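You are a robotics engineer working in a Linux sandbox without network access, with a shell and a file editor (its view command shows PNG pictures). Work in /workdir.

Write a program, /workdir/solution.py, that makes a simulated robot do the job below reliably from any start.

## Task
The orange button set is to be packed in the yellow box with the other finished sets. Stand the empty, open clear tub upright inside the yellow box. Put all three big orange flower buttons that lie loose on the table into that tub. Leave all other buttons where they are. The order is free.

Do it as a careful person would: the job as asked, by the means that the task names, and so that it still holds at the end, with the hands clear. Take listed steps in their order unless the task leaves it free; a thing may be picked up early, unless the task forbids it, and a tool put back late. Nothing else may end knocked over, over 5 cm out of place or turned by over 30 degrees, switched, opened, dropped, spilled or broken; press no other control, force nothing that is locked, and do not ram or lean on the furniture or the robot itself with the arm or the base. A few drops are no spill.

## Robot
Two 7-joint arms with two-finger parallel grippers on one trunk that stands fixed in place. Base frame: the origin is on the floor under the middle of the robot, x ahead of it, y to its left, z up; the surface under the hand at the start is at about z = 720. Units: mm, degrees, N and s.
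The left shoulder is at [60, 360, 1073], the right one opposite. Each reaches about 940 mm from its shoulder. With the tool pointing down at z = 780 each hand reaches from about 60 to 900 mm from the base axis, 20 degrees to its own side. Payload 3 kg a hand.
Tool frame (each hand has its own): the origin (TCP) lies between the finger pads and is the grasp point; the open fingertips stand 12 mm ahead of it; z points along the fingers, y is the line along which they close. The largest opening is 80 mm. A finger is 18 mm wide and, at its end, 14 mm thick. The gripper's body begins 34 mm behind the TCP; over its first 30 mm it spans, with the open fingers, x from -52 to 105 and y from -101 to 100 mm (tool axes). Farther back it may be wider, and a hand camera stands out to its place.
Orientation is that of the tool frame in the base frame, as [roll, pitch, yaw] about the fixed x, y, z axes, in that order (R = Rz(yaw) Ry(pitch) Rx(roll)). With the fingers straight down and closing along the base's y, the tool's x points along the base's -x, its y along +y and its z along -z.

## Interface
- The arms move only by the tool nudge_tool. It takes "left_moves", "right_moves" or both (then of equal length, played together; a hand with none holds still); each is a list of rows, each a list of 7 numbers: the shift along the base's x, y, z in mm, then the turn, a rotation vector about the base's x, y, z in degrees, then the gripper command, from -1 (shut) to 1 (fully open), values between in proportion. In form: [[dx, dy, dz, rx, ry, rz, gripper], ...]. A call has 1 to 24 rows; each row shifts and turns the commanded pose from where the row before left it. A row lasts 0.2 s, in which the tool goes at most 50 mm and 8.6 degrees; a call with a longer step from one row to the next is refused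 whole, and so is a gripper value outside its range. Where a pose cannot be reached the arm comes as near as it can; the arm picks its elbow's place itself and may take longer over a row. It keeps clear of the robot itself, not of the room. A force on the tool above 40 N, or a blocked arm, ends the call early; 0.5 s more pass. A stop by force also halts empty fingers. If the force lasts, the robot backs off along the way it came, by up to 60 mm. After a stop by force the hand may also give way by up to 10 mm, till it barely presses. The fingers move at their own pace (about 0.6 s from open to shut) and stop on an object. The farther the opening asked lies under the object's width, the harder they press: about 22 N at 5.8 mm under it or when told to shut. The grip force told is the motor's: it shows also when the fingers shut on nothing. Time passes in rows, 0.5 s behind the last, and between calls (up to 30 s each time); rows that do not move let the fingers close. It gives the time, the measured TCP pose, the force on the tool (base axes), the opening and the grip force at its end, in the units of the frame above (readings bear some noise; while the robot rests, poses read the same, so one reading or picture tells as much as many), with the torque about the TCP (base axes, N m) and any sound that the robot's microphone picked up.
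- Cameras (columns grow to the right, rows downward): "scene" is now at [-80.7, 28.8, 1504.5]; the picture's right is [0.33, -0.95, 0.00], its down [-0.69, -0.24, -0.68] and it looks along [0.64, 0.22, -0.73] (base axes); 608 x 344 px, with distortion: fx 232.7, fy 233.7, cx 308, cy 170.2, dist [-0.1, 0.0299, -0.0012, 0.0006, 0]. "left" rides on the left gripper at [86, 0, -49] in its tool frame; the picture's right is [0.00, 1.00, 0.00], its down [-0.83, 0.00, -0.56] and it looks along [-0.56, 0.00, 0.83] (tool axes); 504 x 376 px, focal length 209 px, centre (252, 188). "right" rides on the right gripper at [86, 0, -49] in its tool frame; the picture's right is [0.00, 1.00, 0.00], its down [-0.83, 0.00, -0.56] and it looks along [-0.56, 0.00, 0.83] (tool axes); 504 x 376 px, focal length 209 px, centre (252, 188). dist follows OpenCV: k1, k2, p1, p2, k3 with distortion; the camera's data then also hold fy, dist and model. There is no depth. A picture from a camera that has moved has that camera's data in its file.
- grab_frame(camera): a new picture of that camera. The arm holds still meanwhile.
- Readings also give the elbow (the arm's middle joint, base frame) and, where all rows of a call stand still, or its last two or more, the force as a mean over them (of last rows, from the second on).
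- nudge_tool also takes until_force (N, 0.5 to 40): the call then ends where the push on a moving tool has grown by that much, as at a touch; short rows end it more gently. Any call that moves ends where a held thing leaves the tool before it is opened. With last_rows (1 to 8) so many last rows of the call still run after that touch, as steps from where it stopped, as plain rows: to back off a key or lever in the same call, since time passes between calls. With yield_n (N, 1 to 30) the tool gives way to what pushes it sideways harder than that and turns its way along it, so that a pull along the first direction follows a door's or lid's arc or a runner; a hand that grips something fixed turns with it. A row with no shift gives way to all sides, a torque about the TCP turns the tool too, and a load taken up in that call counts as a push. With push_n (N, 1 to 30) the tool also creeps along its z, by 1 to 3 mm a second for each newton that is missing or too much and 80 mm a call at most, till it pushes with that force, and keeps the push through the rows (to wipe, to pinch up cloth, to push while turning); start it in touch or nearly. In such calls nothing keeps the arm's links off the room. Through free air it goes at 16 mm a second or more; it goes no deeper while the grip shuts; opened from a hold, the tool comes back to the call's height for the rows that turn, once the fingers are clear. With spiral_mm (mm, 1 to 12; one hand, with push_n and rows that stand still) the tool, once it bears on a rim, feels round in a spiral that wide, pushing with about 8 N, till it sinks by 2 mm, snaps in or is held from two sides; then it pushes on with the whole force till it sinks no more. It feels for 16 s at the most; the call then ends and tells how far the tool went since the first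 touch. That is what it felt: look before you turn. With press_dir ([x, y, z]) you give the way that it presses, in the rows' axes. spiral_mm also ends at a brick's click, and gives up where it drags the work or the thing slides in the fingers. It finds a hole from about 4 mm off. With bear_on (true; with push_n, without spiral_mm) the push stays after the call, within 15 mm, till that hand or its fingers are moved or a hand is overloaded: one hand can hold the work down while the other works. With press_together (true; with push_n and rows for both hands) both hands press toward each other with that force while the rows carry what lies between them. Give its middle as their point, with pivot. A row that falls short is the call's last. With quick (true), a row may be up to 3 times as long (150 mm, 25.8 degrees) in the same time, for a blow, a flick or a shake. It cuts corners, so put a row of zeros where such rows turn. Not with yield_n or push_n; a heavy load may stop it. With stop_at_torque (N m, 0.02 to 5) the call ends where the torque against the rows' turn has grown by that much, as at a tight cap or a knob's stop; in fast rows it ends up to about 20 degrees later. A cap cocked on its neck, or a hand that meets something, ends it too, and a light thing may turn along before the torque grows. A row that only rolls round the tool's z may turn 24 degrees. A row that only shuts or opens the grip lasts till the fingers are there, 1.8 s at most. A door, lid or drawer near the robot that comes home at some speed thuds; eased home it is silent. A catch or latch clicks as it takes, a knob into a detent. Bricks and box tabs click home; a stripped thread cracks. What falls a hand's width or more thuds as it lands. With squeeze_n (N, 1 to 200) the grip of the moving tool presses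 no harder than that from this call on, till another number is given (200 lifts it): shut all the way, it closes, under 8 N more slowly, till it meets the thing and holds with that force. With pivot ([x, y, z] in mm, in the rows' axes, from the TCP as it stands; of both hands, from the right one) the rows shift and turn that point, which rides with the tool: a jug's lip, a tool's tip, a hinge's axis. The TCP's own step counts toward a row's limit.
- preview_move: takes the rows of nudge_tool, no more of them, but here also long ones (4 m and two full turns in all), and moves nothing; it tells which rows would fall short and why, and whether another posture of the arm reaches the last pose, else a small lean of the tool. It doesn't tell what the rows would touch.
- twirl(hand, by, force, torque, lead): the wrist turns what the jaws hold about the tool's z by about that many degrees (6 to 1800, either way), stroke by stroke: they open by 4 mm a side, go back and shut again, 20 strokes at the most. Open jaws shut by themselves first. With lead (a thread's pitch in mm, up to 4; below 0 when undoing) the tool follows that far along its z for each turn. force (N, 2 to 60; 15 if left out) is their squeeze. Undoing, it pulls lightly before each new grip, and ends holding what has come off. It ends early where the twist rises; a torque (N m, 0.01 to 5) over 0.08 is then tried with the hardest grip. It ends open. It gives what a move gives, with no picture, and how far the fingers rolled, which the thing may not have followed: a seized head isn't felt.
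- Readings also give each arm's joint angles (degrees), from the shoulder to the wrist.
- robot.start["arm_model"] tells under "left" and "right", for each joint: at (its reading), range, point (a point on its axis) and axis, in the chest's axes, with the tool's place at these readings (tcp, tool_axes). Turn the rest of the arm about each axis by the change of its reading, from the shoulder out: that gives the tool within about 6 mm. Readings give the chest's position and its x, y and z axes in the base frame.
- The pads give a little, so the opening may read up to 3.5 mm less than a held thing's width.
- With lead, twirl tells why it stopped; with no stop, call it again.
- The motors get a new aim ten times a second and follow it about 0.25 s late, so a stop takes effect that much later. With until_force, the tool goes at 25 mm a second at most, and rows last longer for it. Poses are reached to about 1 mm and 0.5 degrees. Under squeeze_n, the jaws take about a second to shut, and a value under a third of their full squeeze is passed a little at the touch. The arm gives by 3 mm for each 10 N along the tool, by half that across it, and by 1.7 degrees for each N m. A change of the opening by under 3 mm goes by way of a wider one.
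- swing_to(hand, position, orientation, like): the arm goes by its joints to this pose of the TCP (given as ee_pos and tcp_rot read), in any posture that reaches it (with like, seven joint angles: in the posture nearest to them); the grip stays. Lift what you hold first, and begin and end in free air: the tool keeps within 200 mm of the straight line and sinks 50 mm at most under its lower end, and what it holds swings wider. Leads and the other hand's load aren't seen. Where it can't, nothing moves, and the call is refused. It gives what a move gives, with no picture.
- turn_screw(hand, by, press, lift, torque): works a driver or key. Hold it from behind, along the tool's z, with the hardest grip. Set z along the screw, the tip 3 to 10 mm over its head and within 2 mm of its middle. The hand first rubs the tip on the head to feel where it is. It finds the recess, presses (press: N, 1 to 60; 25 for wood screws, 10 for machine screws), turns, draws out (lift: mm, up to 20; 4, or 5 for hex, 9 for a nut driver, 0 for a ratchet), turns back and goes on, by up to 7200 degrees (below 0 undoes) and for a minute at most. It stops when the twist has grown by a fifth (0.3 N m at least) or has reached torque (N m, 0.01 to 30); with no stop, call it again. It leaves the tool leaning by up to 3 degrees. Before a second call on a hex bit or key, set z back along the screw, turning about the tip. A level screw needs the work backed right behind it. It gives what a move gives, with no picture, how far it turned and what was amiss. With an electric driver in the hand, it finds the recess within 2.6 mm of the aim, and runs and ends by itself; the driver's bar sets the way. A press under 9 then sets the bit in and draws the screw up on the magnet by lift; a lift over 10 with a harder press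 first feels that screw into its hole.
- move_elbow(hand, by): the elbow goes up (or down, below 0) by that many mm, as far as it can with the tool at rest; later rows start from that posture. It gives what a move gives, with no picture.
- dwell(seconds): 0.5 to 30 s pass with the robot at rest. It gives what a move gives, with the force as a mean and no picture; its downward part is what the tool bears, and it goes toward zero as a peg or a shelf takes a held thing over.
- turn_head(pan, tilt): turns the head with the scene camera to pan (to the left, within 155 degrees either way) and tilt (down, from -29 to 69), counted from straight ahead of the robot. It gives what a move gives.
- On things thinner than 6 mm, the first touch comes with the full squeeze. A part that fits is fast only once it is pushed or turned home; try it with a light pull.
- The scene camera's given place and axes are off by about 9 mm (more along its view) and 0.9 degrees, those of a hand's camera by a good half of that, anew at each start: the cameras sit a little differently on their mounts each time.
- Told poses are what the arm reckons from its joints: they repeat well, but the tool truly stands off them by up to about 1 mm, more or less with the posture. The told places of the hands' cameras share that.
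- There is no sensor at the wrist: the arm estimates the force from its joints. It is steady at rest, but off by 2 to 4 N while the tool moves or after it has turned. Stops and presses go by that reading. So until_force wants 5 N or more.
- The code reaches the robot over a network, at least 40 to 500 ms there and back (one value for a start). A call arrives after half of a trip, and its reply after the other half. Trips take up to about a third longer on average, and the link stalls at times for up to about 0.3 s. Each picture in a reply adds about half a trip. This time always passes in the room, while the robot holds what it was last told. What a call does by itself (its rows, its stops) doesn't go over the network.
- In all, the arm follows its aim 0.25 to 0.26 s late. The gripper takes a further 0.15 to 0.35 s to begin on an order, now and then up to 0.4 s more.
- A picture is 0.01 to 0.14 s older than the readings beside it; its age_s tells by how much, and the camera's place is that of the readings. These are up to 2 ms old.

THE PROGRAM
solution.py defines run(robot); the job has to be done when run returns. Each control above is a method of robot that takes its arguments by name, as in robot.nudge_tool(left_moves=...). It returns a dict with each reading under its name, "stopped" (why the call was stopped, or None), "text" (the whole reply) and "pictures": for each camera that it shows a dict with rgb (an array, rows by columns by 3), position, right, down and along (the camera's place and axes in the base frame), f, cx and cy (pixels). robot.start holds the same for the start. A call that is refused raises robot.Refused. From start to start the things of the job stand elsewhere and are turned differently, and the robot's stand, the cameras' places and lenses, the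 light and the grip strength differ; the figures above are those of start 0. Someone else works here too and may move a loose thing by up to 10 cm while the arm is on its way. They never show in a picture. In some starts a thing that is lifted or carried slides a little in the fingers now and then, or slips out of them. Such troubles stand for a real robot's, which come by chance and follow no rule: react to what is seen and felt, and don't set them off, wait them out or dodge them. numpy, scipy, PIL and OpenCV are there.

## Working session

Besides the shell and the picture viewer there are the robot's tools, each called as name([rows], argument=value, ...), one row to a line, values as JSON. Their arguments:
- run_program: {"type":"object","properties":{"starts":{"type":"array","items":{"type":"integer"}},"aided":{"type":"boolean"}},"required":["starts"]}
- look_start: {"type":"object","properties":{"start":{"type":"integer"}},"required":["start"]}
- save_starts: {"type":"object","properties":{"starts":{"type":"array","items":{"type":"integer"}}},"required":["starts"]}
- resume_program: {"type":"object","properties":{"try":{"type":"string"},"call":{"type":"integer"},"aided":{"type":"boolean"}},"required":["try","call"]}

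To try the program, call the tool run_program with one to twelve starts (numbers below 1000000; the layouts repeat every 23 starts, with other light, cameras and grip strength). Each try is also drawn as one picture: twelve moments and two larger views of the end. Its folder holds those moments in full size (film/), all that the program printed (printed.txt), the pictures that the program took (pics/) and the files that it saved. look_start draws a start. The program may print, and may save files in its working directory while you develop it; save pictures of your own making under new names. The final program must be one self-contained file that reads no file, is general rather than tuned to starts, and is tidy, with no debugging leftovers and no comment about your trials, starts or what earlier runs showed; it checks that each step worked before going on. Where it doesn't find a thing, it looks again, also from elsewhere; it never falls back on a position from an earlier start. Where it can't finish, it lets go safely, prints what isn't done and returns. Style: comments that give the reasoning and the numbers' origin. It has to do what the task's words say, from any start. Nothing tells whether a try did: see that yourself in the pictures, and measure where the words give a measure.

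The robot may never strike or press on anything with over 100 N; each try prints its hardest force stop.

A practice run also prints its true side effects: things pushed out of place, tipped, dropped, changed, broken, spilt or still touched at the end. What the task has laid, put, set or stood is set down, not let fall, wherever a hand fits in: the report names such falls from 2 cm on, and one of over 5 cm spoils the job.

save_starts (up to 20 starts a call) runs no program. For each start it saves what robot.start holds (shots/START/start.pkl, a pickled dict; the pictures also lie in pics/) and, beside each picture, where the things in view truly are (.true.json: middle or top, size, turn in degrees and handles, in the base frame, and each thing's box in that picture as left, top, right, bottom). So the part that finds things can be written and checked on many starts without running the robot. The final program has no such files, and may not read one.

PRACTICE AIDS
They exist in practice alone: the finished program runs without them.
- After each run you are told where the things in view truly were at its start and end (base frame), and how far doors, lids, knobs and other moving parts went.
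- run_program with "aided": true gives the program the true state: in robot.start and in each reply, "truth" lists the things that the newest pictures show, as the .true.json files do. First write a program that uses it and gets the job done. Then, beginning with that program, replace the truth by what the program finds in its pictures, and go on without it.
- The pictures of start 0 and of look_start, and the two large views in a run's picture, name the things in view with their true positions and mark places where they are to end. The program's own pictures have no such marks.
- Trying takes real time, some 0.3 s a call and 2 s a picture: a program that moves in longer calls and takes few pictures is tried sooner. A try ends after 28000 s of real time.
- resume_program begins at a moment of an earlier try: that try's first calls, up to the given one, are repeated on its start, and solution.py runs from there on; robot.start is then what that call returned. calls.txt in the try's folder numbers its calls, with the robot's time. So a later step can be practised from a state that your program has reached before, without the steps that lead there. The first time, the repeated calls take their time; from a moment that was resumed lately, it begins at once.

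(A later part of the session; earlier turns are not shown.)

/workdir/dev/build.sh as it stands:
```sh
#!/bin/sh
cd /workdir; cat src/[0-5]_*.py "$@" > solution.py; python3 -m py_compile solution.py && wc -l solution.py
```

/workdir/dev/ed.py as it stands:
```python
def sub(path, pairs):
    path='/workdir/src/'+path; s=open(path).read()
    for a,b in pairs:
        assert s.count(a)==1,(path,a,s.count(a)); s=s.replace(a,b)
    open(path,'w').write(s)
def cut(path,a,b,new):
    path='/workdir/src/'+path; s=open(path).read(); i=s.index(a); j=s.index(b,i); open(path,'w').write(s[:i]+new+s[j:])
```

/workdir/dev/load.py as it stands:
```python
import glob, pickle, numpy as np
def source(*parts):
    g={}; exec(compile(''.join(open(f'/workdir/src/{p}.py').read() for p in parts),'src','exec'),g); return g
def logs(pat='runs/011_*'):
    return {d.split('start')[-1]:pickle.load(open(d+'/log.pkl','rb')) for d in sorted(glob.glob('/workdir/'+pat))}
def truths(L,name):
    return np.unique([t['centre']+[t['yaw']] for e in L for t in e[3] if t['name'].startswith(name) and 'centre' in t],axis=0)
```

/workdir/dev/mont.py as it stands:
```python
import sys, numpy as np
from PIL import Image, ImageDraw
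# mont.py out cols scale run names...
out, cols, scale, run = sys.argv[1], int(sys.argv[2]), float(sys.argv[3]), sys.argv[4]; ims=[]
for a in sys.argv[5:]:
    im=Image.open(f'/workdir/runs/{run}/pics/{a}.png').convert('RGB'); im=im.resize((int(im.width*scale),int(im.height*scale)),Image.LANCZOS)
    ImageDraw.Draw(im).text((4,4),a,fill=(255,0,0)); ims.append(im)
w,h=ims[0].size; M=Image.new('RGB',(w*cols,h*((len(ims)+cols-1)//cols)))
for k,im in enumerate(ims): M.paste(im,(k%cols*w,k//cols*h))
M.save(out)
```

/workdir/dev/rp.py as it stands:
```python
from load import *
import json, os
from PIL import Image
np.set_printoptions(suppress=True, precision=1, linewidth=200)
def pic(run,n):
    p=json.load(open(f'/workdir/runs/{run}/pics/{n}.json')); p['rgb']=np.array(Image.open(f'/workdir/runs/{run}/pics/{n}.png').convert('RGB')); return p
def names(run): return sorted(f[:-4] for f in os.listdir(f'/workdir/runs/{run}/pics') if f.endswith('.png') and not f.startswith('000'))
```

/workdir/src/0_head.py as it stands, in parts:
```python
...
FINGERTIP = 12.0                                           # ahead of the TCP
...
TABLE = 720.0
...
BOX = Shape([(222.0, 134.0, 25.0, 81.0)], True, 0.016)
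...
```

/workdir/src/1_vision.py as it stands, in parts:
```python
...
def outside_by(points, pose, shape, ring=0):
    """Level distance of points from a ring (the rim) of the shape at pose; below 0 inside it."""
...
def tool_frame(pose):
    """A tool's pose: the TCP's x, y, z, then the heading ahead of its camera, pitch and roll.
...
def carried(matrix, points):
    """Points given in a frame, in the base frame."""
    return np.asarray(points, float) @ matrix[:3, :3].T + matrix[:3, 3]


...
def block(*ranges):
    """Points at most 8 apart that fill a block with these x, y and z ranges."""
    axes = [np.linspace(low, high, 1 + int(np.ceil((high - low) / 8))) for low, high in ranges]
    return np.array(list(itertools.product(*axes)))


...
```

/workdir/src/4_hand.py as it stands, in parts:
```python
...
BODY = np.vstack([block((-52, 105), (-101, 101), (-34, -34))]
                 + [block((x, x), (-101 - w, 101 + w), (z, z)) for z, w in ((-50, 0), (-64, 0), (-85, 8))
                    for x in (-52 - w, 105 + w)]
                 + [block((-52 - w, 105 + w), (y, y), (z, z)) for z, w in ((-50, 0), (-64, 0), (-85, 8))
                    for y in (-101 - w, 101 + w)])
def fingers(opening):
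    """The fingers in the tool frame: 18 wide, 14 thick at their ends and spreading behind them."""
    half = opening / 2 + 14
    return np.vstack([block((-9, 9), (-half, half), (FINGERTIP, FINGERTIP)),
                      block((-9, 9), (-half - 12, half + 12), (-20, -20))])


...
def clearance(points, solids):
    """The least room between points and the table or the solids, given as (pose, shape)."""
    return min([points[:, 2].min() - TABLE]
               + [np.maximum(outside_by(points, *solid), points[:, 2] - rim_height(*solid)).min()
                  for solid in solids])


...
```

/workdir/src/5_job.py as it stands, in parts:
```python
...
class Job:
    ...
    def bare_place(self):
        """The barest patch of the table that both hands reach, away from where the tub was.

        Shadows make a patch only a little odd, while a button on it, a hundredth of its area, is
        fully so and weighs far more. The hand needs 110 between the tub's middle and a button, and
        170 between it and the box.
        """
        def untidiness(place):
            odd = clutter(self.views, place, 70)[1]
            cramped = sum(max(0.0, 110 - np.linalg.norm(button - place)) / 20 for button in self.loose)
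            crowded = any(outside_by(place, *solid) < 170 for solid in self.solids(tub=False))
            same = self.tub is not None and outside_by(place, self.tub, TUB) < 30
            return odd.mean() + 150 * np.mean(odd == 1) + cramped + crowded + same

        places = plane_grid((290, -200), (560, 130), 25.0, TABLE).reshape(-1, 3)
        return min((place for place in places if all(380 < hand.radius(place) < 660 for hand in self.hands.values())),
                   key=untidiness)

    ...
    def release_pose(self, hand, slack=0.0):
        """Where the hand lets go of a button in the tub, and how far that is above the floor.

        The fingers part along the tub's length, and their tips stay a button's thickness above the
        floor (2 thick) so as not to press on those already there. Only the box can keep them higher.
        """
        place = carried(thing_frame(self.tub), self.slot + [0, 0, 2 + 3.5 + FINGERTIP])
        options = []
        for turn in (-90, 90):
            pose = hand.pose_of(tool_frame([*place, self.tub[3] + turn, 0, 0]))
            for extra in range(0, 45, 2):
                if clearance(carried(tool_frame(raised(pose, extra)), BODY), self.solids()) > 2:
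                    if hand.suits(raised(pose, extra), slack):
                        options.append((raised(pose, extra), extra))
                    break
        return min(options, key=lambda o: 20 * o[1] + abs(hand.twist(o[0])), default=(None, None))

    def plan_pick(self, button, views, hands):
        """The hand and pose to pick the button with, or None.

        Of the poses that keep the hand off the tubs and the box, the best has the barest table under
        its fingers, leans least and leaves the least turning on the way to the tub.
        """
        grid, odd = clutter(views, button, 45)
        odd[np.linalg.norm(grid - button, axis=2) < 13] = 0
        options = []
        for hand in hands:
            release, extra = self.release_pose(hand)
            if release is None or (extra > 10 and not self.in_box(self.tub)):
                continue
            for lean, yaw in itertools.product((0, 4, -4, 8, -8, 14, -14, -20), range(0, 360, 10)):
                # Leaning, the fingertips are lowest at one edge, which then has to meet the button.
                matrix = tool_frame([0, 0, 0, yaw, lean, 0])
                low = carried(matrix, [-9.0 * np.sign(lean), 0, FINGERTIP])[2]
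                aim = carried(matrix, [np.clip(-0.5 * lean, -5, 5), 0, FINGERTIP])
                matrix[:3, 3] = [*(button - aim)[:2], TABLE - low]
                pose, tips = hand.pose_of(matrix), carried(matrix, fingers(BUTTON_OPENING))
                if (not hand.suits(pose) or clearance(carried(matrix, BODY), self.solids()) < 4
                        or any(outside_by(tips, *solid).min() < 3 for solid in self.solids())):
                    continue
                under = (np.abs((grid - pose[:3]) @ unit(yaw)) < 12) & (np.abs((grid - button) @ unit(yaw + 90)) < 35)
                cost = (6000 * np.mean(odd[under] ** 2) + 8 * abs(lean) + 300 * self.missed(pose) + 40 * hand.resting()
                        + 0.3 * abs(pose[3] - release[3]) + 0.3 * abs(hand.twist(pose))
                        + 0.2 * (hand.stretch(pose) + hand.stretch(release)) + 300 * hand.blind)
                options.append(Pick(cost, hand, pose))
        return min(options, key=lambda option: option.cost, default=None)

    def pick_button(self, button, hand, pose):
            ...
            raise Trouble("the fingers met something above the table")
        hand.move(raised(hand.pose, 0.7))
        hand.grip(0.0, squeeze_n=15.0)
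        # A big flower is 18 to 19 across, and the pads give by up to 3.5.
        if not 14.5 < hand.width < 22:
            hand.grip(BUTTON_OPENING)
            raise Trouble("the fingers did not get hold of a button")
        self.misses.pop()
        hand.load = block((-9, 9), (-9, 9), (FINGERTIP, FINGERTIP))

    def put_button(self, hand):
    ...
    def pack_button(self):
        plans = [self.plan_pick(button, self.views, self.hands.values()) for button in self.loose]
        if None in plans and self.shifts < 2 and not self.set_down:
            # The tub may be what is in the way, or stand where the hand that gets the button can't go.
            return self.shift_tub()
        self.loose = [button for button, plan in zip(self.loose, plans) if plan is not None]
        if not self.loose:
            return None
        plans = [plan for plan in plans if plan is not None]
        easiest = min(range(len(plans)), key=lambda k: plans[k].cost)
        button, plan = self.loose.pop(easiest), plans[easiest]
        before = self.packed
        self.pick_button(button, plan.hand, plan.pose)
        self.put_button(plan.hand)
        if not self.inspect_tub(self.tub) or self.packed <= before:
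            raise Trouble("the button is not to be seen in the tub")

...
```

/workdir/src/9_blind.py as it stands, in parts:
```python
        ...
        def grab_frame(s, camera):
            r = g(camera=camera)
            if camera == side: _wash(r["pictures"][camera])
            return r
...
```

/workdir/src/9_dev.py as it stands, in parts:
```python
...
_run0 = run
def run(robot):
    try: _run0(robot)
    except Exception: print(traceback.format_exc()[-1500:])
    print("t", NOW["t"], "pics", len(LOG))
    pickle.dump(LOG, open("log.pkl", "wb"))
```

run_program(starts=[9203,9207,9213,9217])

```text
start 9203: the program ran to its end; ended at 274 s after 163 calls; force stops 0; side effects: none; picture: runs/050_start9203/film.png
truly, at the start (base frame, mm): sorting tub middle [417.0, 14.0, 740.0], turned -112.0 degrees; yellow box top [590.0, 170.0, 722.0], turned 94.0 degrees; 20 mm spare flower button middle [446.0, -82.0, 722.0], turned 158.0 degrees; 20 mm spare flower button middle [382.0, 141.0, 722.0], turned 65.0 degrees; 20 mm spare flower button middle [245.0, -46.0, 722.0], turned 65.0 degrees; yellow box middle [590.0, 170.0, 761.0], turned 94.0 degrees; 12 mm button middle [540.0, 168.0, 733.0], turned 104.0 degrees; 12 mm button middle [544.0, 179.0, 731.0], turned 91.0 degrees; 12 mm flower button middle [524.0, 180.0, 727.0], turned 110.0 degrees; 12 mm flower button middle [525.0, 169.0, 729.0], turned 122.0 degrees; green button bag middle [543.0, 169.0, 732.0], its own corners [[569.0, 128.0, 738.0], [592.0, 173.0, 729.0], [522.0, 208.0, 726.0], [499.0, 163.0, 736.0]], 100% lying open; 12 mm flower button middle [535.0, 162.0, 730.0], turned 102.0 degrees; 12 mm button middle [554.0, 154.0, 735.0], turned 94.0 degrees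; mint button bag middle [548.0, 164.0, 729.0], its own corners [[524.0, 207.0, 723.0], [499.0, 162.0, 732.0], [567.0, 124.0, 734.0], [592.0, 170.0, 729.0]], 100% lying open; 12 mm button middle [522.0, 163.0, 724.0], turned 94.0 degrees; 12 mm domed button middle [573.0, 191.0, 729.0], turned 104.0 degrees
truly, at the end (base frame, mm): sorting tub middle [592.0, 157.0, 755.0], turned -86.0 degrees; yellow box top [590.0, 170.0, 722.0], turned 94.0 degrees; 20 mm spare flower button middle [596.0, 143.0, 738.0], turned 163.0 degrees; 20 mm spare flower button middle [448.0, 126.0, 722.0], turned 63.0 degrees; 20 mm spare flower button middle [597.0, 177.0, 738.0], turned 75.0 degrees; 15 mm domed button middle [585.0, -489.0, 727.0], turned -26.0 degrees; 15 mm button middle [598.0, -476.0, 730.0], turned 48.0 degrees; 15 mm domed button middle [599.0, -488.0, 729.0], turned 84.0 degrees; 15 mm flower button middle [601.0, -434.0, 733.0], turned -57.0 degrees; 12.5 mm domed button middle [593.0, -448.0, 727.0], turned 167.0 degrees; 12.5 mm domed button middle [604.0, -454.0, 730.0], turned 135.0 degrees; 15 mm flower button middle [615.0, -474.0, 730.0], turned 102.0 degrees; 15 mm flower button middle [618.0, -463.0, 733.0], turned -81.0 degrees; 12.5 mm button middle [571.0, -384.0, 722.0], turned -70.0 degrees; 12.5 mm button middle [631.0, -459.0, 733.0], turned 28.0 degrees; 15 mm flower button middle [631.0, -477.0, 731.0], turned -61.0 degrees
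Looking again, as a button is no longer where it was seen
Not done: 1 of the 3 orange buttons not seen in the tub
t 274.2 pics 55

start 9207: the program ran to its end; ended at 241 s after 111 calls; force stops 0; side effects: none; picture: runs/050_start9207/film.png
truly, at the start (base frame, mm): sorting tub middle [536.0, -35.0, 740.0], turned 153.0 degrees; yellow box top [718.0, 154.0, 722.0], turned -87.0 degrees; 20 mm spare flower button middle [436.0, -243.0, 722.0], turned 154.0 degrees; 20 mm spare flower button middle [431.0, -71.0, 722.0], turned 106.0 degrees; 20 mm spare flower button middle [511.0, -149.0, 722.0], turned -180.0 degrees; yellow box middle [718.0, 154.0, 761.0], turned -87.0 degrees; pink button bag middle [676.0, 150.0, 724.0], its own corners [[657.0, 196.0, 725.0], [627.0, 154.0, 727.0], [690.0, 109.0, 723.0], [720.0, 151.0, 723.0]], 100% lying open; grey button bag middle [688.0, 152.0, 727.0], its own corners [[699.0, 200.0, 724.0], [650.0, 183.0, 732.0], [675.0, 110.0, 727.0], [724.0, 127.0, 722.0]], 100% lying open; silver button bag middle [711.0, 143.0, 732.0], its own corners [[760.0, 135.0, 731.0], [740.0, 181.0, 744.0], [669.0, 153.0, 736.0], [688.0, 107.0, 724.0]], 100% lying open; orange button bag middle [708.0, 167.0, 728.0], its own corners [[756.0, 161.0, 722.0], [735.0, 207.0, 726.0], [665.0, 175.0, 734.0], [686.0, 128.0, 729.0]], 100% lying open; 18 mm spare button middle [530.0, -240.0, 722.0], turned -90.0 degrees; empty zip bag middle [668.0, 31.0, 723.0], its own corners [[645.0, 75.0, 720.0], [619.0, 30.0, 721.0], [686.0, -9.0, 723.0], [713.0, 36.0, 723.0]], 100% lying open; empty zip bag middle [662.0, 24.0, 722.0], its own corners [[616.0, 40.0, 720.0], [627.0, -11.0, 721.0], [703.0, 7.0, 723.0], [692.0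, 57.0, 723.0]], 100% lying open; empty zip bag middle [688.0, 32.0, 721.0], its own corners [[691.0, 81.0, 721.0], [646.0, 57.0, 720.0], [682.0, -12.0, 721.0], [728.0, 12.0, 721.0]], 100% lying open; 15 mm flower button middle [651.0, -434.0, 733.0], turned -57.0 degrees; green button bag middle [765.0, 155.0, 732.0], its own corners [[740.0, 197.0, 738.0], [716.0, 152.0, 729.0], [785.0, 116.0, 726.0], [809.0, 160.0, 736.0]], 100% lying open
truly, at the end (base frame, mm): sorting tub middle [715.0, 166.0, 755.0], turned 93.0 degrees; yellow box top [718.0, 154.0, 722.0], turned -87.0 degrees; 20 mm spare flower button middle [724.0, 172.0, 738.0], turned 109.0 degrees; 20 mm spare flower button middle [706.0, 181.0, 738.0], turned 111.0 degrees; 20 mm spare flower button middle [706.0, 150.0, 738.0], turned -177.0 degrees; 15 mm domed button middle [635.0, -489.0, 727.0], turned -26.0 degrees; 15 mm button middle [648.0, -476.0, 730.0], turned 48.0 degrees; 15 mm flower button middle [681.0, -477.0, 731.0], turned -61.0 degrees; mixed button tub middle [693.0, -467.0, 745.0], turned -93.0 degrees; mixed button tub lid middle [697.0, -463.0, 723.0], turned -93.0 degrees; 18 mm spare button middle [530.0, -240.0, 722.0], turned -90.0 degrees; unzipped bag middle [699.0, -227.0, 721.0], its own corners [[719.0, -182.0, 721.0], [667.0, -189.0, 720.0], [678.0, -266.0, 721.0], [729.0, -259.0, 721.0]], 100% lying open
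Done.
t 240.4 pics 34

start 9213: the program ran to its end; ended at 142 s after 84 calls; force stops 0; side effects: none; picture: runs/050_start9213/film.png
truly, at the start (base frame, mm): sorting tub middle [257.0, 5.0, 740.0], turned -117.0 degrees; yellow box top [618.0, 204.0, 722.0], turned -87.0 degrees; 20 mm spare flower button middle [412.0, 38.0, 722.0], turned -35.0 degrees; 20 mm spare flower button middle [392.0, 239.0, 722.0], turned 166.0 degrees; 20 mm spare flower button middle [497.0, -171.0, 722.0], turned 108.0 degrees; yellow box middle [618.0, 204.0, 761.0], turned -87.0 degrees; 12 mm button middle [561.0, 225.0, 724.0], turned -68.0 degrees; 12 mm button middle [572.0, 219.0, 729.0], turned -60.0 degrees; 12 mm button middle [553.0, 215.0, 724.0], turned -81.0 degrees; 12 mm button middle [580.0, 229.0, 727.0], turned -53.0 degrees; 12 mm button middle [553.0, 203.0, 724.0], turned -69.0 degrees; 12 mm button middle [576.0, 206.0, 729.0], turned -75.0 degrees; 12 mm button middle [564.0, 208.0, 724.0], turned -89.0 degrees; 18 mm spare button middle [430.0, -190.0, 722.0], turned -90.0 degrees; unzipped bag middle [599.0, -177.0, 721.0], its own corners [[619.0, -132.0, 721.0], [567.0, -139.0, 720.0], [578.0, -216.0, 721.0], [629.0, -209.0, 721.0]], 100% lying open; 12 mm button middle [563.0, 195.0, 724.0], turned -64.0 degrees
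truly, at the end (base frame, mm): sorting tub middle [618.0, 221.0, 754.0], turned -87.0 degrees; yellow box top [618.0, 204.0, 722.0], turned -87.0 degrees; 20 mm spare flower button middle [627.0, 236.0, 737.0], turned -32.0 degrees; 20 mm spare flower button middle [627.0, 205.0, 739.0], turned 169.0 degrees; 20 mm spare flower button middle [609.0, 219.0, 737.0], turned 72.0 degrees; 15 mm domed button middle [535.0, -439.0, 727.0], turned -26.0 degrees; 12.5 mm flower button middle [555.0, -447.0, 730.0], turned 52.0 degrees; 15 mm button middle [548.0, -426.0, 730.0], turned 48.0 degrees; 15 mm domed button middle [549.0, -438.0, 729.0], turned 84.0 degrees; 12.5 mm button middle [558.0, -435.0, 730.0], turned -54.0 degrees; 15 mm flower button middle [565.0, -424.0, 730.0], turned 102.0 degrees; 12.5 mm domed button middle [554.0, -404.0, 730.0], turned 135.0 degrees; 15 mm flower button middle [568.0, -413.0, 733.0], turned -81.0 degrees; 12.5 mm domed button middle [543.0, -398.0, 727.0], turned 167.0 degrees; 12.5 mm button middle [570.0, -434.0, 728.0], turned -97.0 degrees; 15 mm flower button middle [551.0, -384.0, 733.0], turned -57.0 degrees
Done.
t 142.3 pics 21

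start 9217: the program ran to its end; ended at 175 s after 84 calls; force stops 0; side effects: none; picture: runs/050_start9217/film.png
truly, at the start (base frame, mm): sorting tub middle [400.0, -4.0, 740.0], turned -95.0 degrees; yellow box top [668.0, 154.0, 722.0], turned -87.0 degrees; 20 mm spare flower button middle [355.0, -323.0, 722.0], turned -81.0 degrees; 20 mm spare flower button middle [375.0, -79.0, 722.0], turned 70.0 degrees; 20 mm spare flower button middle [588.0, -163.0, 722.0], turned 116.0 degrees; yellow box middle [668.0, 154.0, 761.0], turned -87.0 degrees; 12 mm button middle [626.0, 156.0, 729.0], turned -75.0 degrees; 12 mm button middle [603.0, 153.0, 724.0], turned -69.0 degrees; 12 mm button middle [613.0, 145.0, 724.0], turned -64.0 degrees; 12 mm button middle [622.0, 169.0, 729.0], turned -60.0 degrees; 12 mm button middle [614.0, 158.0, 724.0], turned -89.0 degrees; 12 mm button middle [634.0, 166.0, 729.0], turned -59.0 degrees; 12 mm button middle [603.0, 166.0, 724.0], turned -81.0 degrees; pink button bag middle [626.0, 150.0, 724.0], its own corners [[607.0, 196.0, 725.0], [577.0, 154.0, 727.0], [640.0, 109.0, 723.0], [670.0, 151.0, 723.0]], 100% lying open; grey button bag middle [638.0, 152.0, 727.0], its own corners [[649.0, 200.0, 724.0], [600.0, 183.0, 732.0], [625.0, 110.0, 727.0], [674.0, 127.0, 722.0]], 100% lying open; 12 mm domed button middle [659.0, 148.0, 732.0], turned -78.0 degrees
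truly, at the end (base frame, mm): sorting tub middle [665.0, 168.0, 754.0], turned -87.0 degrees; yellow box top [668.0, 154.0, 722.0], turned -87.0 degrees; 20 mm spare flower button middle [656.0, 171.0, 737.0], turned 1.0 degrees; 20 mm spare flower button middle [675.0, 149.0, 739.0], turned 40.0 degrees; 20 mm spare flower button middle [673.0, 188.0, 737.0], turned 112.0 degrees; 15 mm domed button middle [585.0, -489.0, 727.0], turned -26.0 degrees; 15 mm button middle [598.0, -476.0, 730.0], turned 48.0 degrees; 15 mm flower button middle [601.0, -434.0, 733.0], turned -57.0 degrees; 12.5 mm domed button middle [604.0, -454.0, 730.0], turned 135.0 degrees; 15 mm flower button middle [615.0, -474.0, 730.0], turned 102.0 degrees; 15 mm flower button middle [619.0, -463.0, 733.0], turned -81.0 degrees; 12.5 mm button middle [571.0, -384.0, 722.0], turned -70.0 degrees; 15 mm flower button middle [631.0, -477.0, 731.0], turned -61.0 degrees; mixed button tub middle [643.0, -467.0, 745.0], turned -93.0 degrees; 15 mm button middle [631.0, -436.0, 730.0], turned 103.0 degrees; 15 mm button middle [641.0, -448.0, 732.0], turned -117.0 degrees
Done.
t 175.3 pics 21
```

```bash
cd /workdir; grep -v "^ *[0-9.]* *\(left\|right\) \[" runs/050_start9203/notes.txt | grep -v "look [0-9]" | cut -c1-230 | sed -n 1,80p
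```

```text
   0.0 > free_hands
   0.0 > survey
  11.9 > calibrate_cameras
  18.1 < calibrate_cameras [0. 0. 0. 0. 0. 0.] [ 6.3  1.5  3.2 -0.1  0.2 -0.3]
  18.1 > inspect_tub
  27.1 < see_tub True [415.6  15.6 720.  158.9   0.    0. ] tilt 0.0 [0.87, 0.87, 0.87]
  27.1 < inspect_tub True packed 0 [ -8. -15.   0.]
  27.1 < survey box [589.  170.5 720.    3.4   0.    0. ] stock [ 641.2 -465.8  720.    -3.     0.     0. ] loose [381.7 141.4 445.3 -80.5 244.9 -44.9] up [ 0.1 -1.  -0. ]
  27.1 < plan_pick (273, 'right', array([381.7, 141.4, 732. ,  40. ,   0. ,   0. ]))
  27.1 < plan_pick (248, 'right', array([445.3, -80.5, 732. ,  90. ,   0. ,   0. ]))
  27.1 < plan_pick (245, 'right', array([244.9, -44.9, 732. ,  90. ,   0. ,   0. ]))
  27.1 > pick_button
  38.1 > put_button
  41.1 < see_tub True [416.7  15.3 720.  157.8   0.    0. ] tilt 0.0 [0.78, 0.45, 0.38]
  48.6 > inspect_tub
  50.6 < see_tub True [415.4  15.5 720.  158.6   0.    0. ] tilt 0.0 [0.87, 0.87, 0.87]
  50.6 < inspect_tub True packed 1 [-8. 15.  0.]
  50.6 < plan_pick (267, 'right', array([381.7, 141.4, 732. ,  40. ,   0. ,   0. ]))
  50.6 < plan_pick (242, 'right', array([445.3, -80.5, 732. ,  90. ,   0. ,   0. ]))
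  50.6 > pick_button
  63.1 > put_button
  65.5 < see_tub True [414.7  13.7 720.  158.3   0.    0. ] tilt 0.0 [0.72, 0.52, 0.34]
  72.7 > inspect_tub
  74.7 < see_tub True [415.8  15.5 720.  158.6   0.    0. ] tilt 0.0 [0.88, 0.88, 0.88]
  74.7 < inspect_tub True packed 2 [9. 0. 0.]
  74.7 < plan_pick (269, 'right', array([381.7, 141.4, 732. ,  40. ,   0. ,   0. ]))
  74.7 > pick_button
  77.5 ! pick_button a button is no longer where it was seen
  77.5 > free_hands
  79.3 > survey
  88.4 > inspect_tub
  97.2 < see_tub True [415.8  15.6 720.  158.7   0.    0. ] tilt 0.0 [0.86, 0.86, 0.86]
  97.2 < inspect_tub True packed 2 [9. 0. 0.]
  97.2 < survey box [588.8 170.3 720.    3.4   0.    0. ] stock [ 641.4 -466.   720.    -2.8    0.     0. ] loose [447.5 126.2] up [ 0.1 -1.  -0. ]
  97.2 < plan_pick None
  97.2 > shift_tub
  97.2 > bare_place
  97.2 < bare_place [ 465. -150.  720.]
  97.2 < plan_carry (array([50.7,  0. , 32.1]), array([ 465., -150.,  720.,  180.,    0.,    0.]))
  97.2 > pick_tub
 101.9 < see_tub True [415.8  14.9 720.  159.6   0.    0. ] tilt 0.0 [0.82, 0.82, 0.82]
 110.2 < check_grip [50.7  0.  32.1]
 110.2 > let_go_of_tub
 118.4 > inspect_tub
 121.6 < see_tub True [ 465.1 -146.6  720.   180.3   -0.    -0. ] tilt 0.0 [0.87, 0.87, 0.87]
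 121.6 < inspect_tub True packed 2 [9. 0. 0.]
 121.6 < plan_pick None
 121.6 > shift_tub
 121.6 > bare_place
 121.6 < bare_place [315. -75. 720.]
 121.6 < plan_carry (array([50.7,  0. , 32.1]), array([315., -75., 720., 150.,   0.,   0.]))
 121.6 > pick_tub
 127.7 < see_tub True [ 464.5 -147.   720.   180.4   -0.    -0. ] tilt 0.0 [0.82, 0.82, 0.42]
 136.2 < check_grip [50.7  0.  32.1]
 136.2 > let_go_of_tub
 144.4 > inspect_tub
 146.2 < see_tub True [314.6 -74.8 720.  150.3   0.    0. ] tilt 0.0 [0.88, 0.88, 0.53]
 146.2 < inspect_tub True packed 2 [9. 0. 0.]
 146.2 < plan_pick None
 146.2 > free_hands
 148.5 > survey
 174.5 > inspect_tub
 185.2 < see_tub True [314.2 -74.8 720.  149.9   0.    0. ] tilt 0.0 [0.87, 0.87, 0.87]
 185.2 < inspect_tub True packed 2 [9. 0. 0.]
 185.2 < survey box [589.  170.7 720.    3.4   0.    0. ] stock [ 642.5 -466.7  720.    -3.     0.     0. ] loose [447.6 126.2] up [ 0.1 -1.  -0. ]
 185.2 < plan_pick None
 185.2 > stand_tub_in_box
 185.2 < plan_carry (array([50.7,  0. , 32.1]), array([589.8, 157.7, 741.5, 183.4,  -3. ,   0. ]))
 185.2 > pick_tub
 196.2 < see_tub True [314.6 -74.6 720.  150.    0.    0. ] tilt 0.0 [0.87, 0.87, 0.87]
 205.6 < check_grip [50.7  0.  32.1]
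 205.6 > let_go_of_tub
 216.2 > inspect_tub
 225.7 < see_box True [589.2 169.4 720.    3.6   0.    0. ] []
 225.7 < see_tub True [589.5 158.4 736.5 184.5  -4.6  -3.1] tilt 5.6 ['box', 0.71, 0.48, 0.48, 0.4]
 225.7 < inspect_tub True packed 2 [9. 0. 0.]
 225.7 > free_hands
 225.7 > survey
 254.9 > inspect_tub
 265.1 < see_box True [589.2 169.4 720.    3.6   0.    0. ] []
```

```bash
cd /workdir/dev; cat > t_steep.py <<'E'
from rp import *
globals().update(source('0_head','1_vision','2_calib','3_outline','4_hand','5_job'))
box=np.array([600,0,720,0,0,0.]); solids=[(box,BOX)]
for lean in (0,-8,-14,-20,-22,20,25,30,35,40,43,45):
    for d in range(0,120):
        button=np.array([600-111-d,0,722.]); yaw=0 if lean>0 else 180
        m=tool_frame([0,0,0,yaw,lean,0]); low=carried(m,[-9.0*np.sign(lean),0,12])[2]; aim=carried(m,[np.clip(-0.5*lean,-5,5),0,12])
        m[:3,3]=[*(button-aim)[:2],TABLE-low]
        if clearance(carried(m,BODY),solids)>=4 and outside_by(carried(m,fingers(36)),box,BOX).min()>=3: print(lean,d,round(carried(m,BODY)[:,2].min()-720,1)); break
    else: print(lean,None)
E
python3 t_steep.py; grep -n "grab_frame" ../runs/050_start9203/calls.txt | sed -n 12,22p; python3 mont.py m0.png 2 1.5 050_start9203 $(ls ../runs/050_start9203/pics/*right.png | xargs -n1 basename | sed 's/.png//' | sed -n '15,16p')
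```

```text
0 109 46.0
-8 None
-14 None
-20 None
-22 None
20 89 28.5
25 95 23.5
30 101 18.3
35 105 13.0
40 109 7.6
43 111 4.3
45 None
34:34 54.9 s grab_frame
41:41 65.6 s grab_frame
47:47 74.8 s grab_frame
49:49 77.6 s grab_frame
52:52 81.4 s grab_frame
54:54 83.3 s grab_frame
56:56 86.3 s grab_frame
58:58 88.5 s grab_frame
60:60 95.0 s grab_frame
62:62 97.3 s grab_frame
64:64 102.0 s grab_frame
```

View /workdir/dev/m0.png

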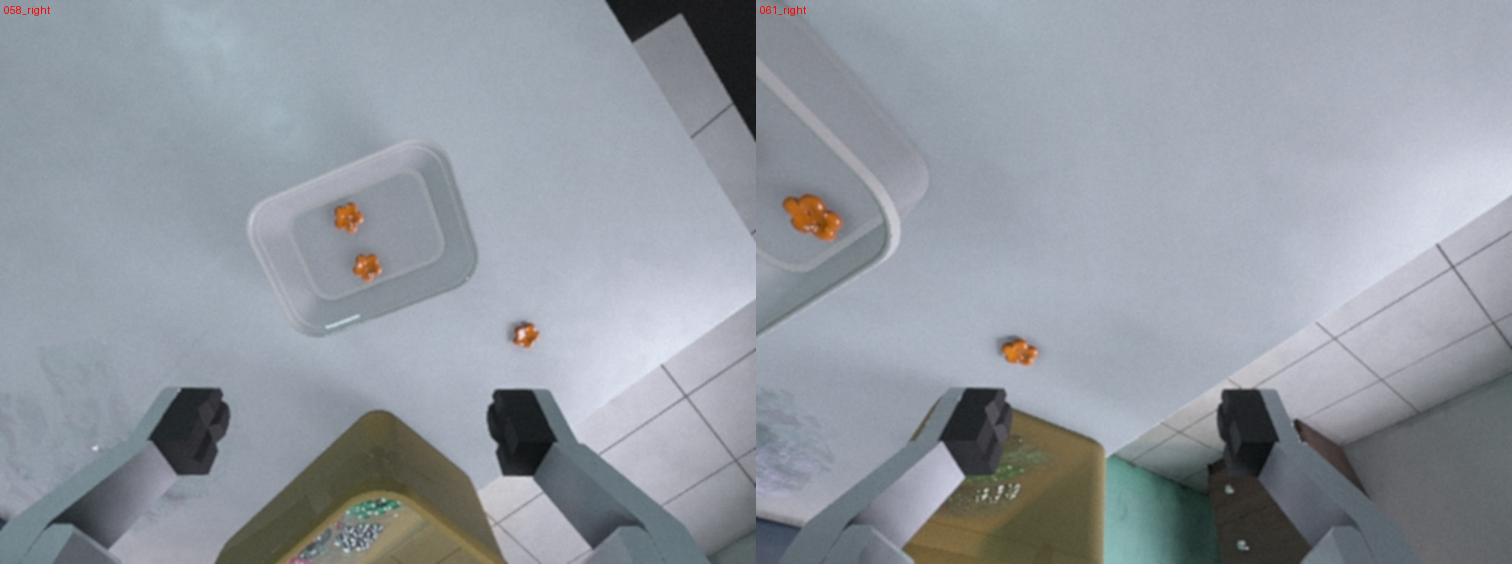

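```bash
cd /workdir/dev; sed -i 's/yaw=0 if lean>0 else 180/yaw=180 if lean>0 else 0/' t_steep.py; python3 t_steep.py; awk '$1>=72 && $1<=80' ../runs/050_start9203/notes.txt | cut -c1-200; cat ../runs/050_start9203/pics/061_right.json
```

```text
0 56 46.0
-8 54 32.2
-14 49 21.4
-20 42 10.4
-22 40 6.7
20 92 28.5
25 71 23.5
30 50 18.3
35 36 13.0
40 29 7.6
43 25 4.3
45 None
  72.7       right [416.2  -3.4 797.4  67.8   0.1  -0.2] w 25.9 q [ 30  24  14 135 -14  22 -13] [-0.4 -0.7 -0.7]  
  72.7 > inspect_tub
  74.7       right [443.7  43.4 854.2  46.9  19.9  -0.3] w 79.9 q [ 35  30  12 109  -6  62   4] [-0.4  0.5 -1.1]  
  74.7   look 13 inspect_tub right
  74.7 < see_tub True [415.8  15.5 720.  158.6   0.    0. ] tilt 0.0 [0.88, 0.88, 0.88]
  74.7 < inspect_tub True packed 2 [9. 0. 0.]
  74.7 < plan_pick (269, 'right', array([381.7, 141.4, 732. ,  40. ,   0. ,   0. ]))
  74.7 > pick_button
  77.5       right [381.2 141.5 791.4  39.7   0.   -0. ] w 63.7 q [ 47  34  10 116 -11  30  25] [ 0.2 -1.1 -1.1]  
  77.5   look 14 approach right
  77.5 ! pick_button a button is no longer where it was seen
  77.5 > free_hands
  79.3       right [382.  141.7 910.6  39.8  -0.1   0.2] w 38.0 q [ 44  20  14 117  -7  43  22] [-1.   0.2  0. ]  
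  79.3 > survey
{"position": [314.7, 86.4, 839.8], "right": [-0.6397, 0.7687, -0.0004], "down": [0.6358, 0.5293, 0.5618], "along": [0.432, 0.3591, -0.8273], "f": 208.8, "cx": 252.0, "cy": 188.0, "age_s": 0.019}
```

```bash
cd /workdir/dev; python3 - <<'E'
from ed import *
sub('5_job.py',[
('''        options = []
        for hand in hands:
            release, extra''','''        # Within 45 of the box only a steep lean, with the camera's side over the rim, lets the fingers in.
        leans = [0, 4, -4, 8, -8, 14, -14, -20] + [35, 40, 43] * int(outside_by(button, self.box, BOX) < 45)
        options = []
        for hand in hands:
            release, extra'''),
('itertools.product((0, 4, -4, 8, -8, 14, -14, -20), range(0, 360, 10))','itertools.product(leans, range(0, 360, 10))'),
('''        hand.load = block((-9, 9), (-9, 9), (FINGERTIP, FINGERTIP))
''','''        hand.load = carried(np.linalg.inv(tool_frame(pose)), button + block((-9, 9), (-9, 9), (-2, -2)))
'''),
])
sub('9_dev.py',[('''    try: _run0(robot)
''','''    for side in ("left", "right"):
        if side not in robot.start.setdefault("pictures", {}): robot.start["pictures"][side] = robot.grab_frame(camera=side)["pictures"][side]
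    try: _run0(robot)
''')])
E
cd ..; dev/build.sh src/9_dev.py
```

```text
1417 solution.py
```

resume_program(try="050_start9203", call=50)

```text
start 9203: the program ran to its end; ended at 244 s after 92 calls; force stops 0; side effects: none; picture: runs/051_start9203/film.png
truly, at the start (base frame, mm): sorting tub middle [417.0, 14.0, 740.0], turned -112.0 degrees; yellow box top [590.0, 170.0, 722.0], turned 94.0 degrees; 20 mm spare flower button middle [446.0, -82.0, 722.0], turned 158.0 degrees; 20 mm spare flower button middle [382.0, 141.0, 722.0], turned 65.0 degrees; 20 mm spare flower button middle [245.0, -46.0, 722.0], turned 65.0 degrees; yellow box middle [590.0, 170.0, 761.0], turned 94.0 degrees; 12 mm button middle [540.0, 168.0, 733.0], turned 104.0 degrees; 12 mm button middle [544.0, 179.0, 731.0], turned 91.0 degrees; 12 mm flower button middle [524.0, 180.0, 727.0], turned 110.0 degrees; 12 mm flower button middle [525.0, 169.0, 729.0], turned 122.0 degrees; green button bag middle [543.0, 169.0, 732.0], its own corners [[569.0, 128.0, 738.0], [592.0, 173.0, 729.0], [522.0, 208.0, 726.0], [499.0, 163.0, 736.0]], 100% lying open; 12 mm flower button middle [535.0, 162.0, 730.0], turned 102.0 degrees; 12 mm button middle [554.0, 154.0, 735.0], turned 94.0 degrees; mint button bag middle [548.0, 164.0, 729.0], its own corners [[524.0, 207.0, 723.0], [499.0, 162.0, 732.0], [567.0, 124.0, 734.0], [592.0, 170.0, 729.0]], 100% lying open; 12 mm button middle [522.0, 163.0, 724.0], turned 94.0 degrees; 12 mm domed button middle [573.0, 191.0, 729.0], turned 104.0 degrees
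truly, at the end (base frame, mm): sorting tub middle [594.0, 153.0, 754.0], turned -85.0 degrees; yellow box top [590.0, 170.0, 722.0], turned 94.0 degrees; 20 mm spare flower button middle [601.0, 140.0, 737.0], turned 164.0 degrees; 20 mm spare flower button middle [584.0, 162.0, 740.0], turned -32.0 degrees; 20 mm spare flower button middle [598.0, 174.0, 739.0], turned 76.0 degrees; 15 mm domed button middle [585.0, -489.0, 727.0], turned -26.0 degrees; 15 mm button middle [598.0, -476.0, 730.0], turned 48.0 degrees; 15 mm domed button middle [599.0, -488.0, 729.0], turned 84.0 degrees; 15 mm flower button middle [601.0, -434.0, 733.0], turned -57.0 degrees; 12.5 mm domed button middle [604.0, -454.0, 730.0], turned 135.0 degrees; 15 mm flower button middle [615.0, -474.0, 730.0], turned 102.0 degrees; 15 mm flower button middle [618.0, -463.0, 733.0], turned -81.0 degrees; 12.5 mm button middle [571.0, -384.0, 722.0], turned -70.0 degrees; 15 mm flower button middle [631.0, -477.0, 731.0], turned -61.0 degrees; mixed button tub middle [643.0, -467.0, 745.0], turned -93.0 degrees; 15 mm button middle [631.0, -436.0, 730.0], turned 103.0 degrees
Done.
t 244.2 pics 23
```

```bash
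cd /workdir; awk '/plan_pick/{f=1} f' runs/051_start9203/notes.txt | cut -c1-190 | head -75
```

```text
 119.7 < plan_pick None
 119.7 > shift_tub
 119.7 > bare_place
 119.7 < bare_place [315.  75. 720.]
 119.7 < plan_carry (array([50.7,  0. , 32.1]), array([315.,  75., 720., 210.,   0.,   0.]))
 119.7 > pick_tub
 125.5       left [ 361.4   36.5  809.6 -111.6    0.1   -8.7] w 26.3 q [ 29  16  12 150 -41   9 -31] [ 1.4 -1.2 -3.3]  
 125.5   look 10 approach left
 125.5 < see_tub True [416.3  14.6 720.  157.    0.    0. ] tilt 0.0 [0.8, 0.8, 0.8]
 126.9       left [ 365.1   36.9  783.9 -112.8   -0.    -9.2] w 26.3 q [ 35  21   5 147 -50   5 -25] [ 1.6 -0.6 -3.4]  
 129.3       left [ 370.4   34.1  752.2 -112.8   -0.    -9.2] w 26.3 q [ 41  27  -2 143 -55   2 -19] [-0.4 -1.3  0.2]  
 130.8       left [ 370.6   34.1  752.7 -113.2    0.    -9.3] w 2.3 q [ 41  27  -3 143 -56   1 -19] [-0.1 -1.4  0.5]  
 131.8       left [ 369.5   35.1  771.7 -113.3    0.    -9.2] w 2.3 q [ 36  23   2 145 -52   4 -23] [-0.2 -1.6 -0.8]  
 133.9       left [271.4  48.4 772.6 -59.8   0.   -9. ] w 2.3 q [ 63  17 -10 155 -40   9  33] [1.1 0.1 1.6]  
 133.9   look 11 stand_on_table left
 133.9 < check_grip [50.7  0.  32.1]
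 133.9 > let_go_of_tub
 135.2       left [271.2  49.4 772.6 -59.9   0.1  -9. ] w 2.3 q [ 63  17 -10 156 -40   9  33] [ 0.6 -0.2  1.7]  
 137.9       left [271.7  49.4 752.6 -60.   -0.3  -9.2] w 2.3 q [ 66  21 -14 154 -44   6  37] [-1.   1.4  2.2]  
 139.3       left [271.7  49.4 751.5 -60.   -0.1  -8.7] w 14.4 q [ 65  22 -13 154 -43   5  36] [-0.4  0.6  0.2]  
 141.3       left [267.3  47.4 785.1 -60.   -0.1  -8.7] w 14.4 q [ 61  14  -8 157 -38  11  31] [-2.1  0.5 -0.8]  
 142.1       left [267.6  47.5 824.3 -60.   -0.1  -8.6] w 14.4 q [ 58   5  -3 159 -29  17  23] [-1.3  0.8 -0.7]  
 142.1 > inspect_tub
 143.9       left [341.7  44.  855.2 -48.1  19.9  -0.3] w 79.9 q [ 50  11  -1 138   0  51   0] [-2.2  1.6  0.5]  
 143.9   look 12 inspect_tub left
 143.9 < see_tub True [318.   74.8 720.  209.6  -0.   -0. ] tilt 0.0 [0.91, 0.91, 0.91]
 143.9 < inspect_tub True packed 2 [9. 0. 0.]
 143.9 < plan_pick None
 143.9 > shift_tub
 143.9 > bare_place
 143.9 < bare_place [ 465. -150.  720.]
 143.9 < plan_carry (array([50.7,  0. , 32.1]), array([ 465., -150.,  720.,  180.,    0.,    0.]))
 143.9 > pick_tub
 148.9       left [266.4  45.5 808.7 -60.6   0.   -9. ] w 25.6 q [ 60   9  -5 158 -33  15  26] [-1.9  0.6 -0.3]  
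 148.9   look 13 approach left
 148.9 < see_tub True [318.2  73.4 720.  210.   -0.   -0. ] tilt 0.0 [0.82, 0.82, 0.82]
 150.4       left [270.6  45.4 784.6 -60.1   0.1  -9. ] w 25.6 q [ 61  14  -8 156 -38  12  31] [-1.5  0.7 -0.7]  
 152.8       left [274.2  47.4 751.2 -60.2   0.1  -8.9] w 25.6 q [ 67  22 -14 154 -40   6  34] [0.  0.4 0.3]  
 154.0       left [274.3  47.4 751.6 -59.7   0.1  -9.1] w 2.3 q [ 67  22 -15 154 -40   6  34] [0.  0.5 1.3]  
 155.0       left [274.2  47.9 771.6 -59.6   0.   -8.9] w 2.3 q [ 64  17 -12 155 -38   9  31] [ 0.3 -0.2 -0.8]  
 157.4       left [ 414.5 -149.8  772.3  -90.2   -0.1   -9.2] w 2.3 q [ 47  39   8 112 -29  26 -12] [ 0.9 -0.7 -1.6]  
 157.4   look 14 stand_on_table left
 157.4 < check_grip [50.7  0.  32.1]
 157.4 > let_go_of_tub
 158.9       left [ 414.4 -149.8  772.3  -90.2   -0.1   -9.2] w 2.3 q [ 47  39   8 112 -29  26 -12] [ 0.8 -0.7 -1.7]  
 161.7       left [ 414.  -150.4  752.6  -89.7    0.    -8.9] w 2.3 q [ 48  42   7 111 -29  25 -11] [0.  0.2 2.4]  
 163.1       left [ 414.  -150.3  752.1  -89.7    0.    -8.9] w 14.4 q [ 48  42   7 111 -29  25 -11] [ 0.1 -0.2  1.1]  
 165.1       left [ 409.2 -150.6  784.9  -89.7   -0.1   -8.9] w 14.4 q [ 47  37   9 113 -28  28 -12] [-0.4 -0.9  1.4]  
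 165.9       left [ 408.7 -150.1  824.4  -89.8    0.    -8.7] w 14.4 q [ 45  32  11 115 -26  31 -14] [-0.8  0.1 -0.4]  
 165.9 > inspect_tub
 170.3       left [ 460.5  480.  1001.4    0.2    0.     0.1] w 14.4 q [ -2 -17 -15 148  -6  49 -12] [-3.   0.9  4.3]  
 172.9       right [ 501.8 -129.7  854.7   27.4   20.     0.3] w 79.9 q [ 20  21   8 122  -3  57   3] [-0.9 -0.5  0.4]  
 172.9   look 15 inspect_tub right
 172.9 < see_tub True [ 464.3 -148.   720.   180.    -0.    -0. ] tilt 0.0 [0.87, 0.87, 0.87]
 172.9 < inspect_tub True packed 2 [9. 0. 0.]
 172.9 < plan_pick (588, 'right', array([444.9, 125.5, 735. , 180. ,  40. ,   0. ]))
 172.9 > pick_button
 179.7       right [445.  124.7 819.8 180.   39.9  -0.2] w 37.6 q [ 43  33  13 116 -86  38 -53] [ 0.   0.  -0.2]  
 179.7   look 16 approach right
 181.9       right [445.2 126.1 759.6 180.1  40.    0.1] w 40.3 q [ 45  41  11 112 -92  37 -46] [-1.7 -1.1 -0.9]  
 184.9       right [444.4 126.4 735.2 179.8  40.   -0. ] w 36.4 q [ 45  44  10 110 -94  38 -44] [1.3 0.8 2.1] stopped in row 12 (right hand): the force on the tool changed by as much as was 
 185.7       right [444.3 126.3 736.4 179.8  40.   -0. ] w 36.4 q [ 45  44  10 110 -94  38 -44] [0.8 1.2 1.5]  
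 188.1       right [444.1 126.4 735.9 179.8  40.   -0. ] w 17.5 q [ 45  44  10 110 -94  38 -44] [0.8 2.6 0.6]  
 188.1 > put_button
 189.2       right [444.7 126.2 779.  179.8  39.9   0.2] w 17.5 q [ 44  38  12 114 -90  37 -48] [-0.1  1.1  1. ]  
 193.4       right [ 454.5 -147.8  787.    90.     0.1    0. ] w 17.5 q [  6  21  18 145 -23  16 -45] [1.3 1.2 0.7]  
 193.4   look 17 put_button right
 193.4 < see_tub True [ 463.7 -149.1  720.   180.4   -0.    -0. ] tilt 0.0 [0.75, 0.32, 0.29]
 194.8       right [ 455.  -149.8  786.9   90.6    0.1    0. ] w 17.5 q [  5  21  18 145 -24  16 -45] [0.8 2.7 0.8]  
 198.2       right [ 455.2 -148.2  739.    90.5    0.1   -0. ] w 17.6 q [ 12  29  11 142 -30  11 -40] [-1.  -2.   3.6]  
 199.6       right [ 455.3 -148.2  737.9   90.     0.1    0. ] w 25.6 q [ 12  29  11 142 -30  11 -40] [ 0.  -1.9  1.1]  
 200.8       right [ 455.2 -148.6  797.8   90.     0.1    0.1] w 25.6 q [  4  19  20 146 -22  18 -46] [-0.8 -2.  -0.7]  
 200.8 > inspect_tub
 203.8       right [ 500.9 -129.3  854.9   27.8   19.7   -0.5] w 79.7 q [ 14  21  13 122  -5  56   4] [ 1.3 -2.4 -1.5]  
 203.8   look 18 inspect_tub right
```

View /workdir/runs/051_start9203/film.png

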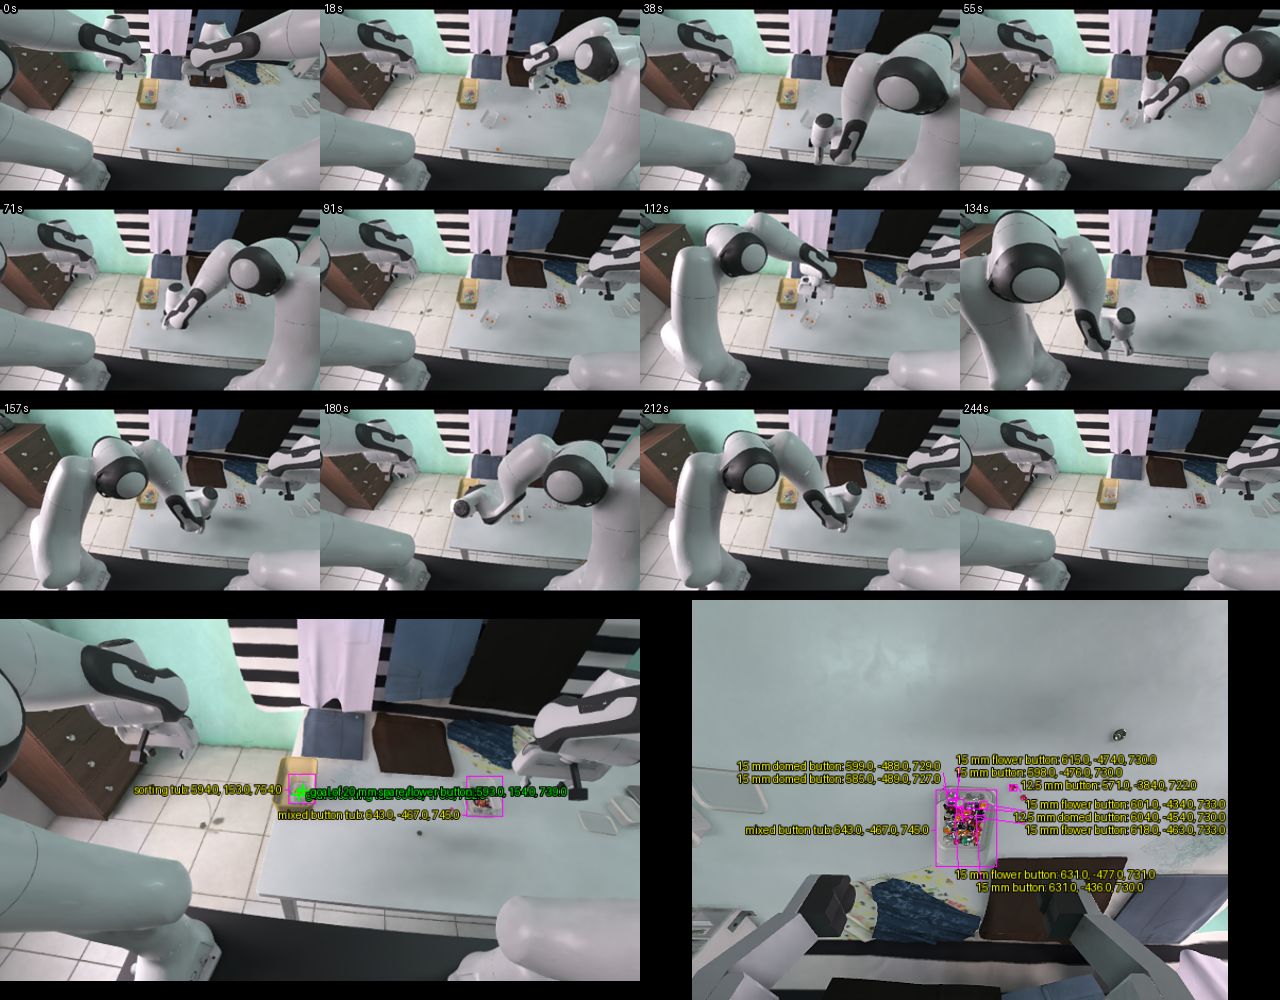

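```bash
cd /workdir/dev; python3 - <<'E'
from ed import *
sub('5_job.py',[
('''        fully so and weighs far more. The hand needs 110 between the tub's middle and a button, and
        170 between it and the box.
''','''        fully so and weighs far more. The hand needs 110 between the tub's middle and a button (220
        where it leans steeply), and 170 between it and the box.
'''),
('''            cramped = sum(max(0.0, 110 - np.linalg.norm(button - place)) / 20 for button in self.loose)
''','''            cramped = np.interp([np.linalg.norm(b - place) for b in self.loose], (0, 110, 220), (5, 0.1, 0)).sum()
'''),
('self.shifts < 2','self.shifts < 3'),
])
E
python3 -c "
import numpy as np; print(np.interp([], (0,110,220),(5,.1,0)).sum())"; cat t_bare.py | head -30; cd ..; dev/build.sh; awk 'length>120' solution.py; cp solution.py backup/v052.py
```

```text
0.0
from t_edge import *
import time
def job(item):
    s,(d,c,t,r,H)=item; V=views(s,d,c[:4]); J=Job.__new__(Job); J.views=V; J.grip=None
    J.hands={}
    for side in('left','right'):
        h=Hand.__new__(Hand); h.shoulder=SHOULDER*[1,1 if side=='left' else -1,1]; J.hands[side]=h
    J.box=search(BOX,V,720,(450,-100),(900,400),count=2)[0].pose; J.stock=find_stock(V,J.box); J.tub=truth(s)['tub']; J.loose=[]
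    for v in V:
        for p in J.loose_in(v):
            if all(np.linalg.norm(p-o)>12 for o in J.loose): J.loose.append(p)
    t0=time.time(); p=J.bare_place(); t0=time.time()-t0
    grid=plane_grid((200,-300),(700,250),2.,722); im=np.zeros((*grid.shape[:2],3),np.float32)
    for v in V[::-1]:
        m=v.sees(grid); im[m]=v.sample(v.rgb,v.project(grid))[m]
    im=np.ascontiguousarray((im*190).clip(0,255).astype(np.uint8)); cv2.circle(im,(int((p[1]+300)/2),int((p[0]-200)/2)),31,(255,0,0),1); cv2.putText(im,str(s),(3,14),0,.45,(255,0,0))
    return s,p,min(np.linalg.norm(b-p) for b in J.loose),outside_by(p,J.box,BOX),outside_by(p,J.tub,TUB),t0,im
if __name__=='__main__':
    RR=runs(); L={}
    for s in sorted(RR):
        if s in G and len(RR[s][1])>4: L[s%23]=(s,RR[s])
    R=Pool(2).map(job,[L[k] for k in sorted(L)])
    print(np.array([(r[0]%23,*r[1][:2],*r[2:6]) for r in R]).round().astype(int).tolist())
    ims=[r[-1] for r in R]+[0*R[0][-1]]*(24-len(R)); Image.fromarray(np.vstack([np.hstack(ims[k:k+6]) for k in range(0,24,6)])).save('/tmp/a.png')
1361 solution.py
```

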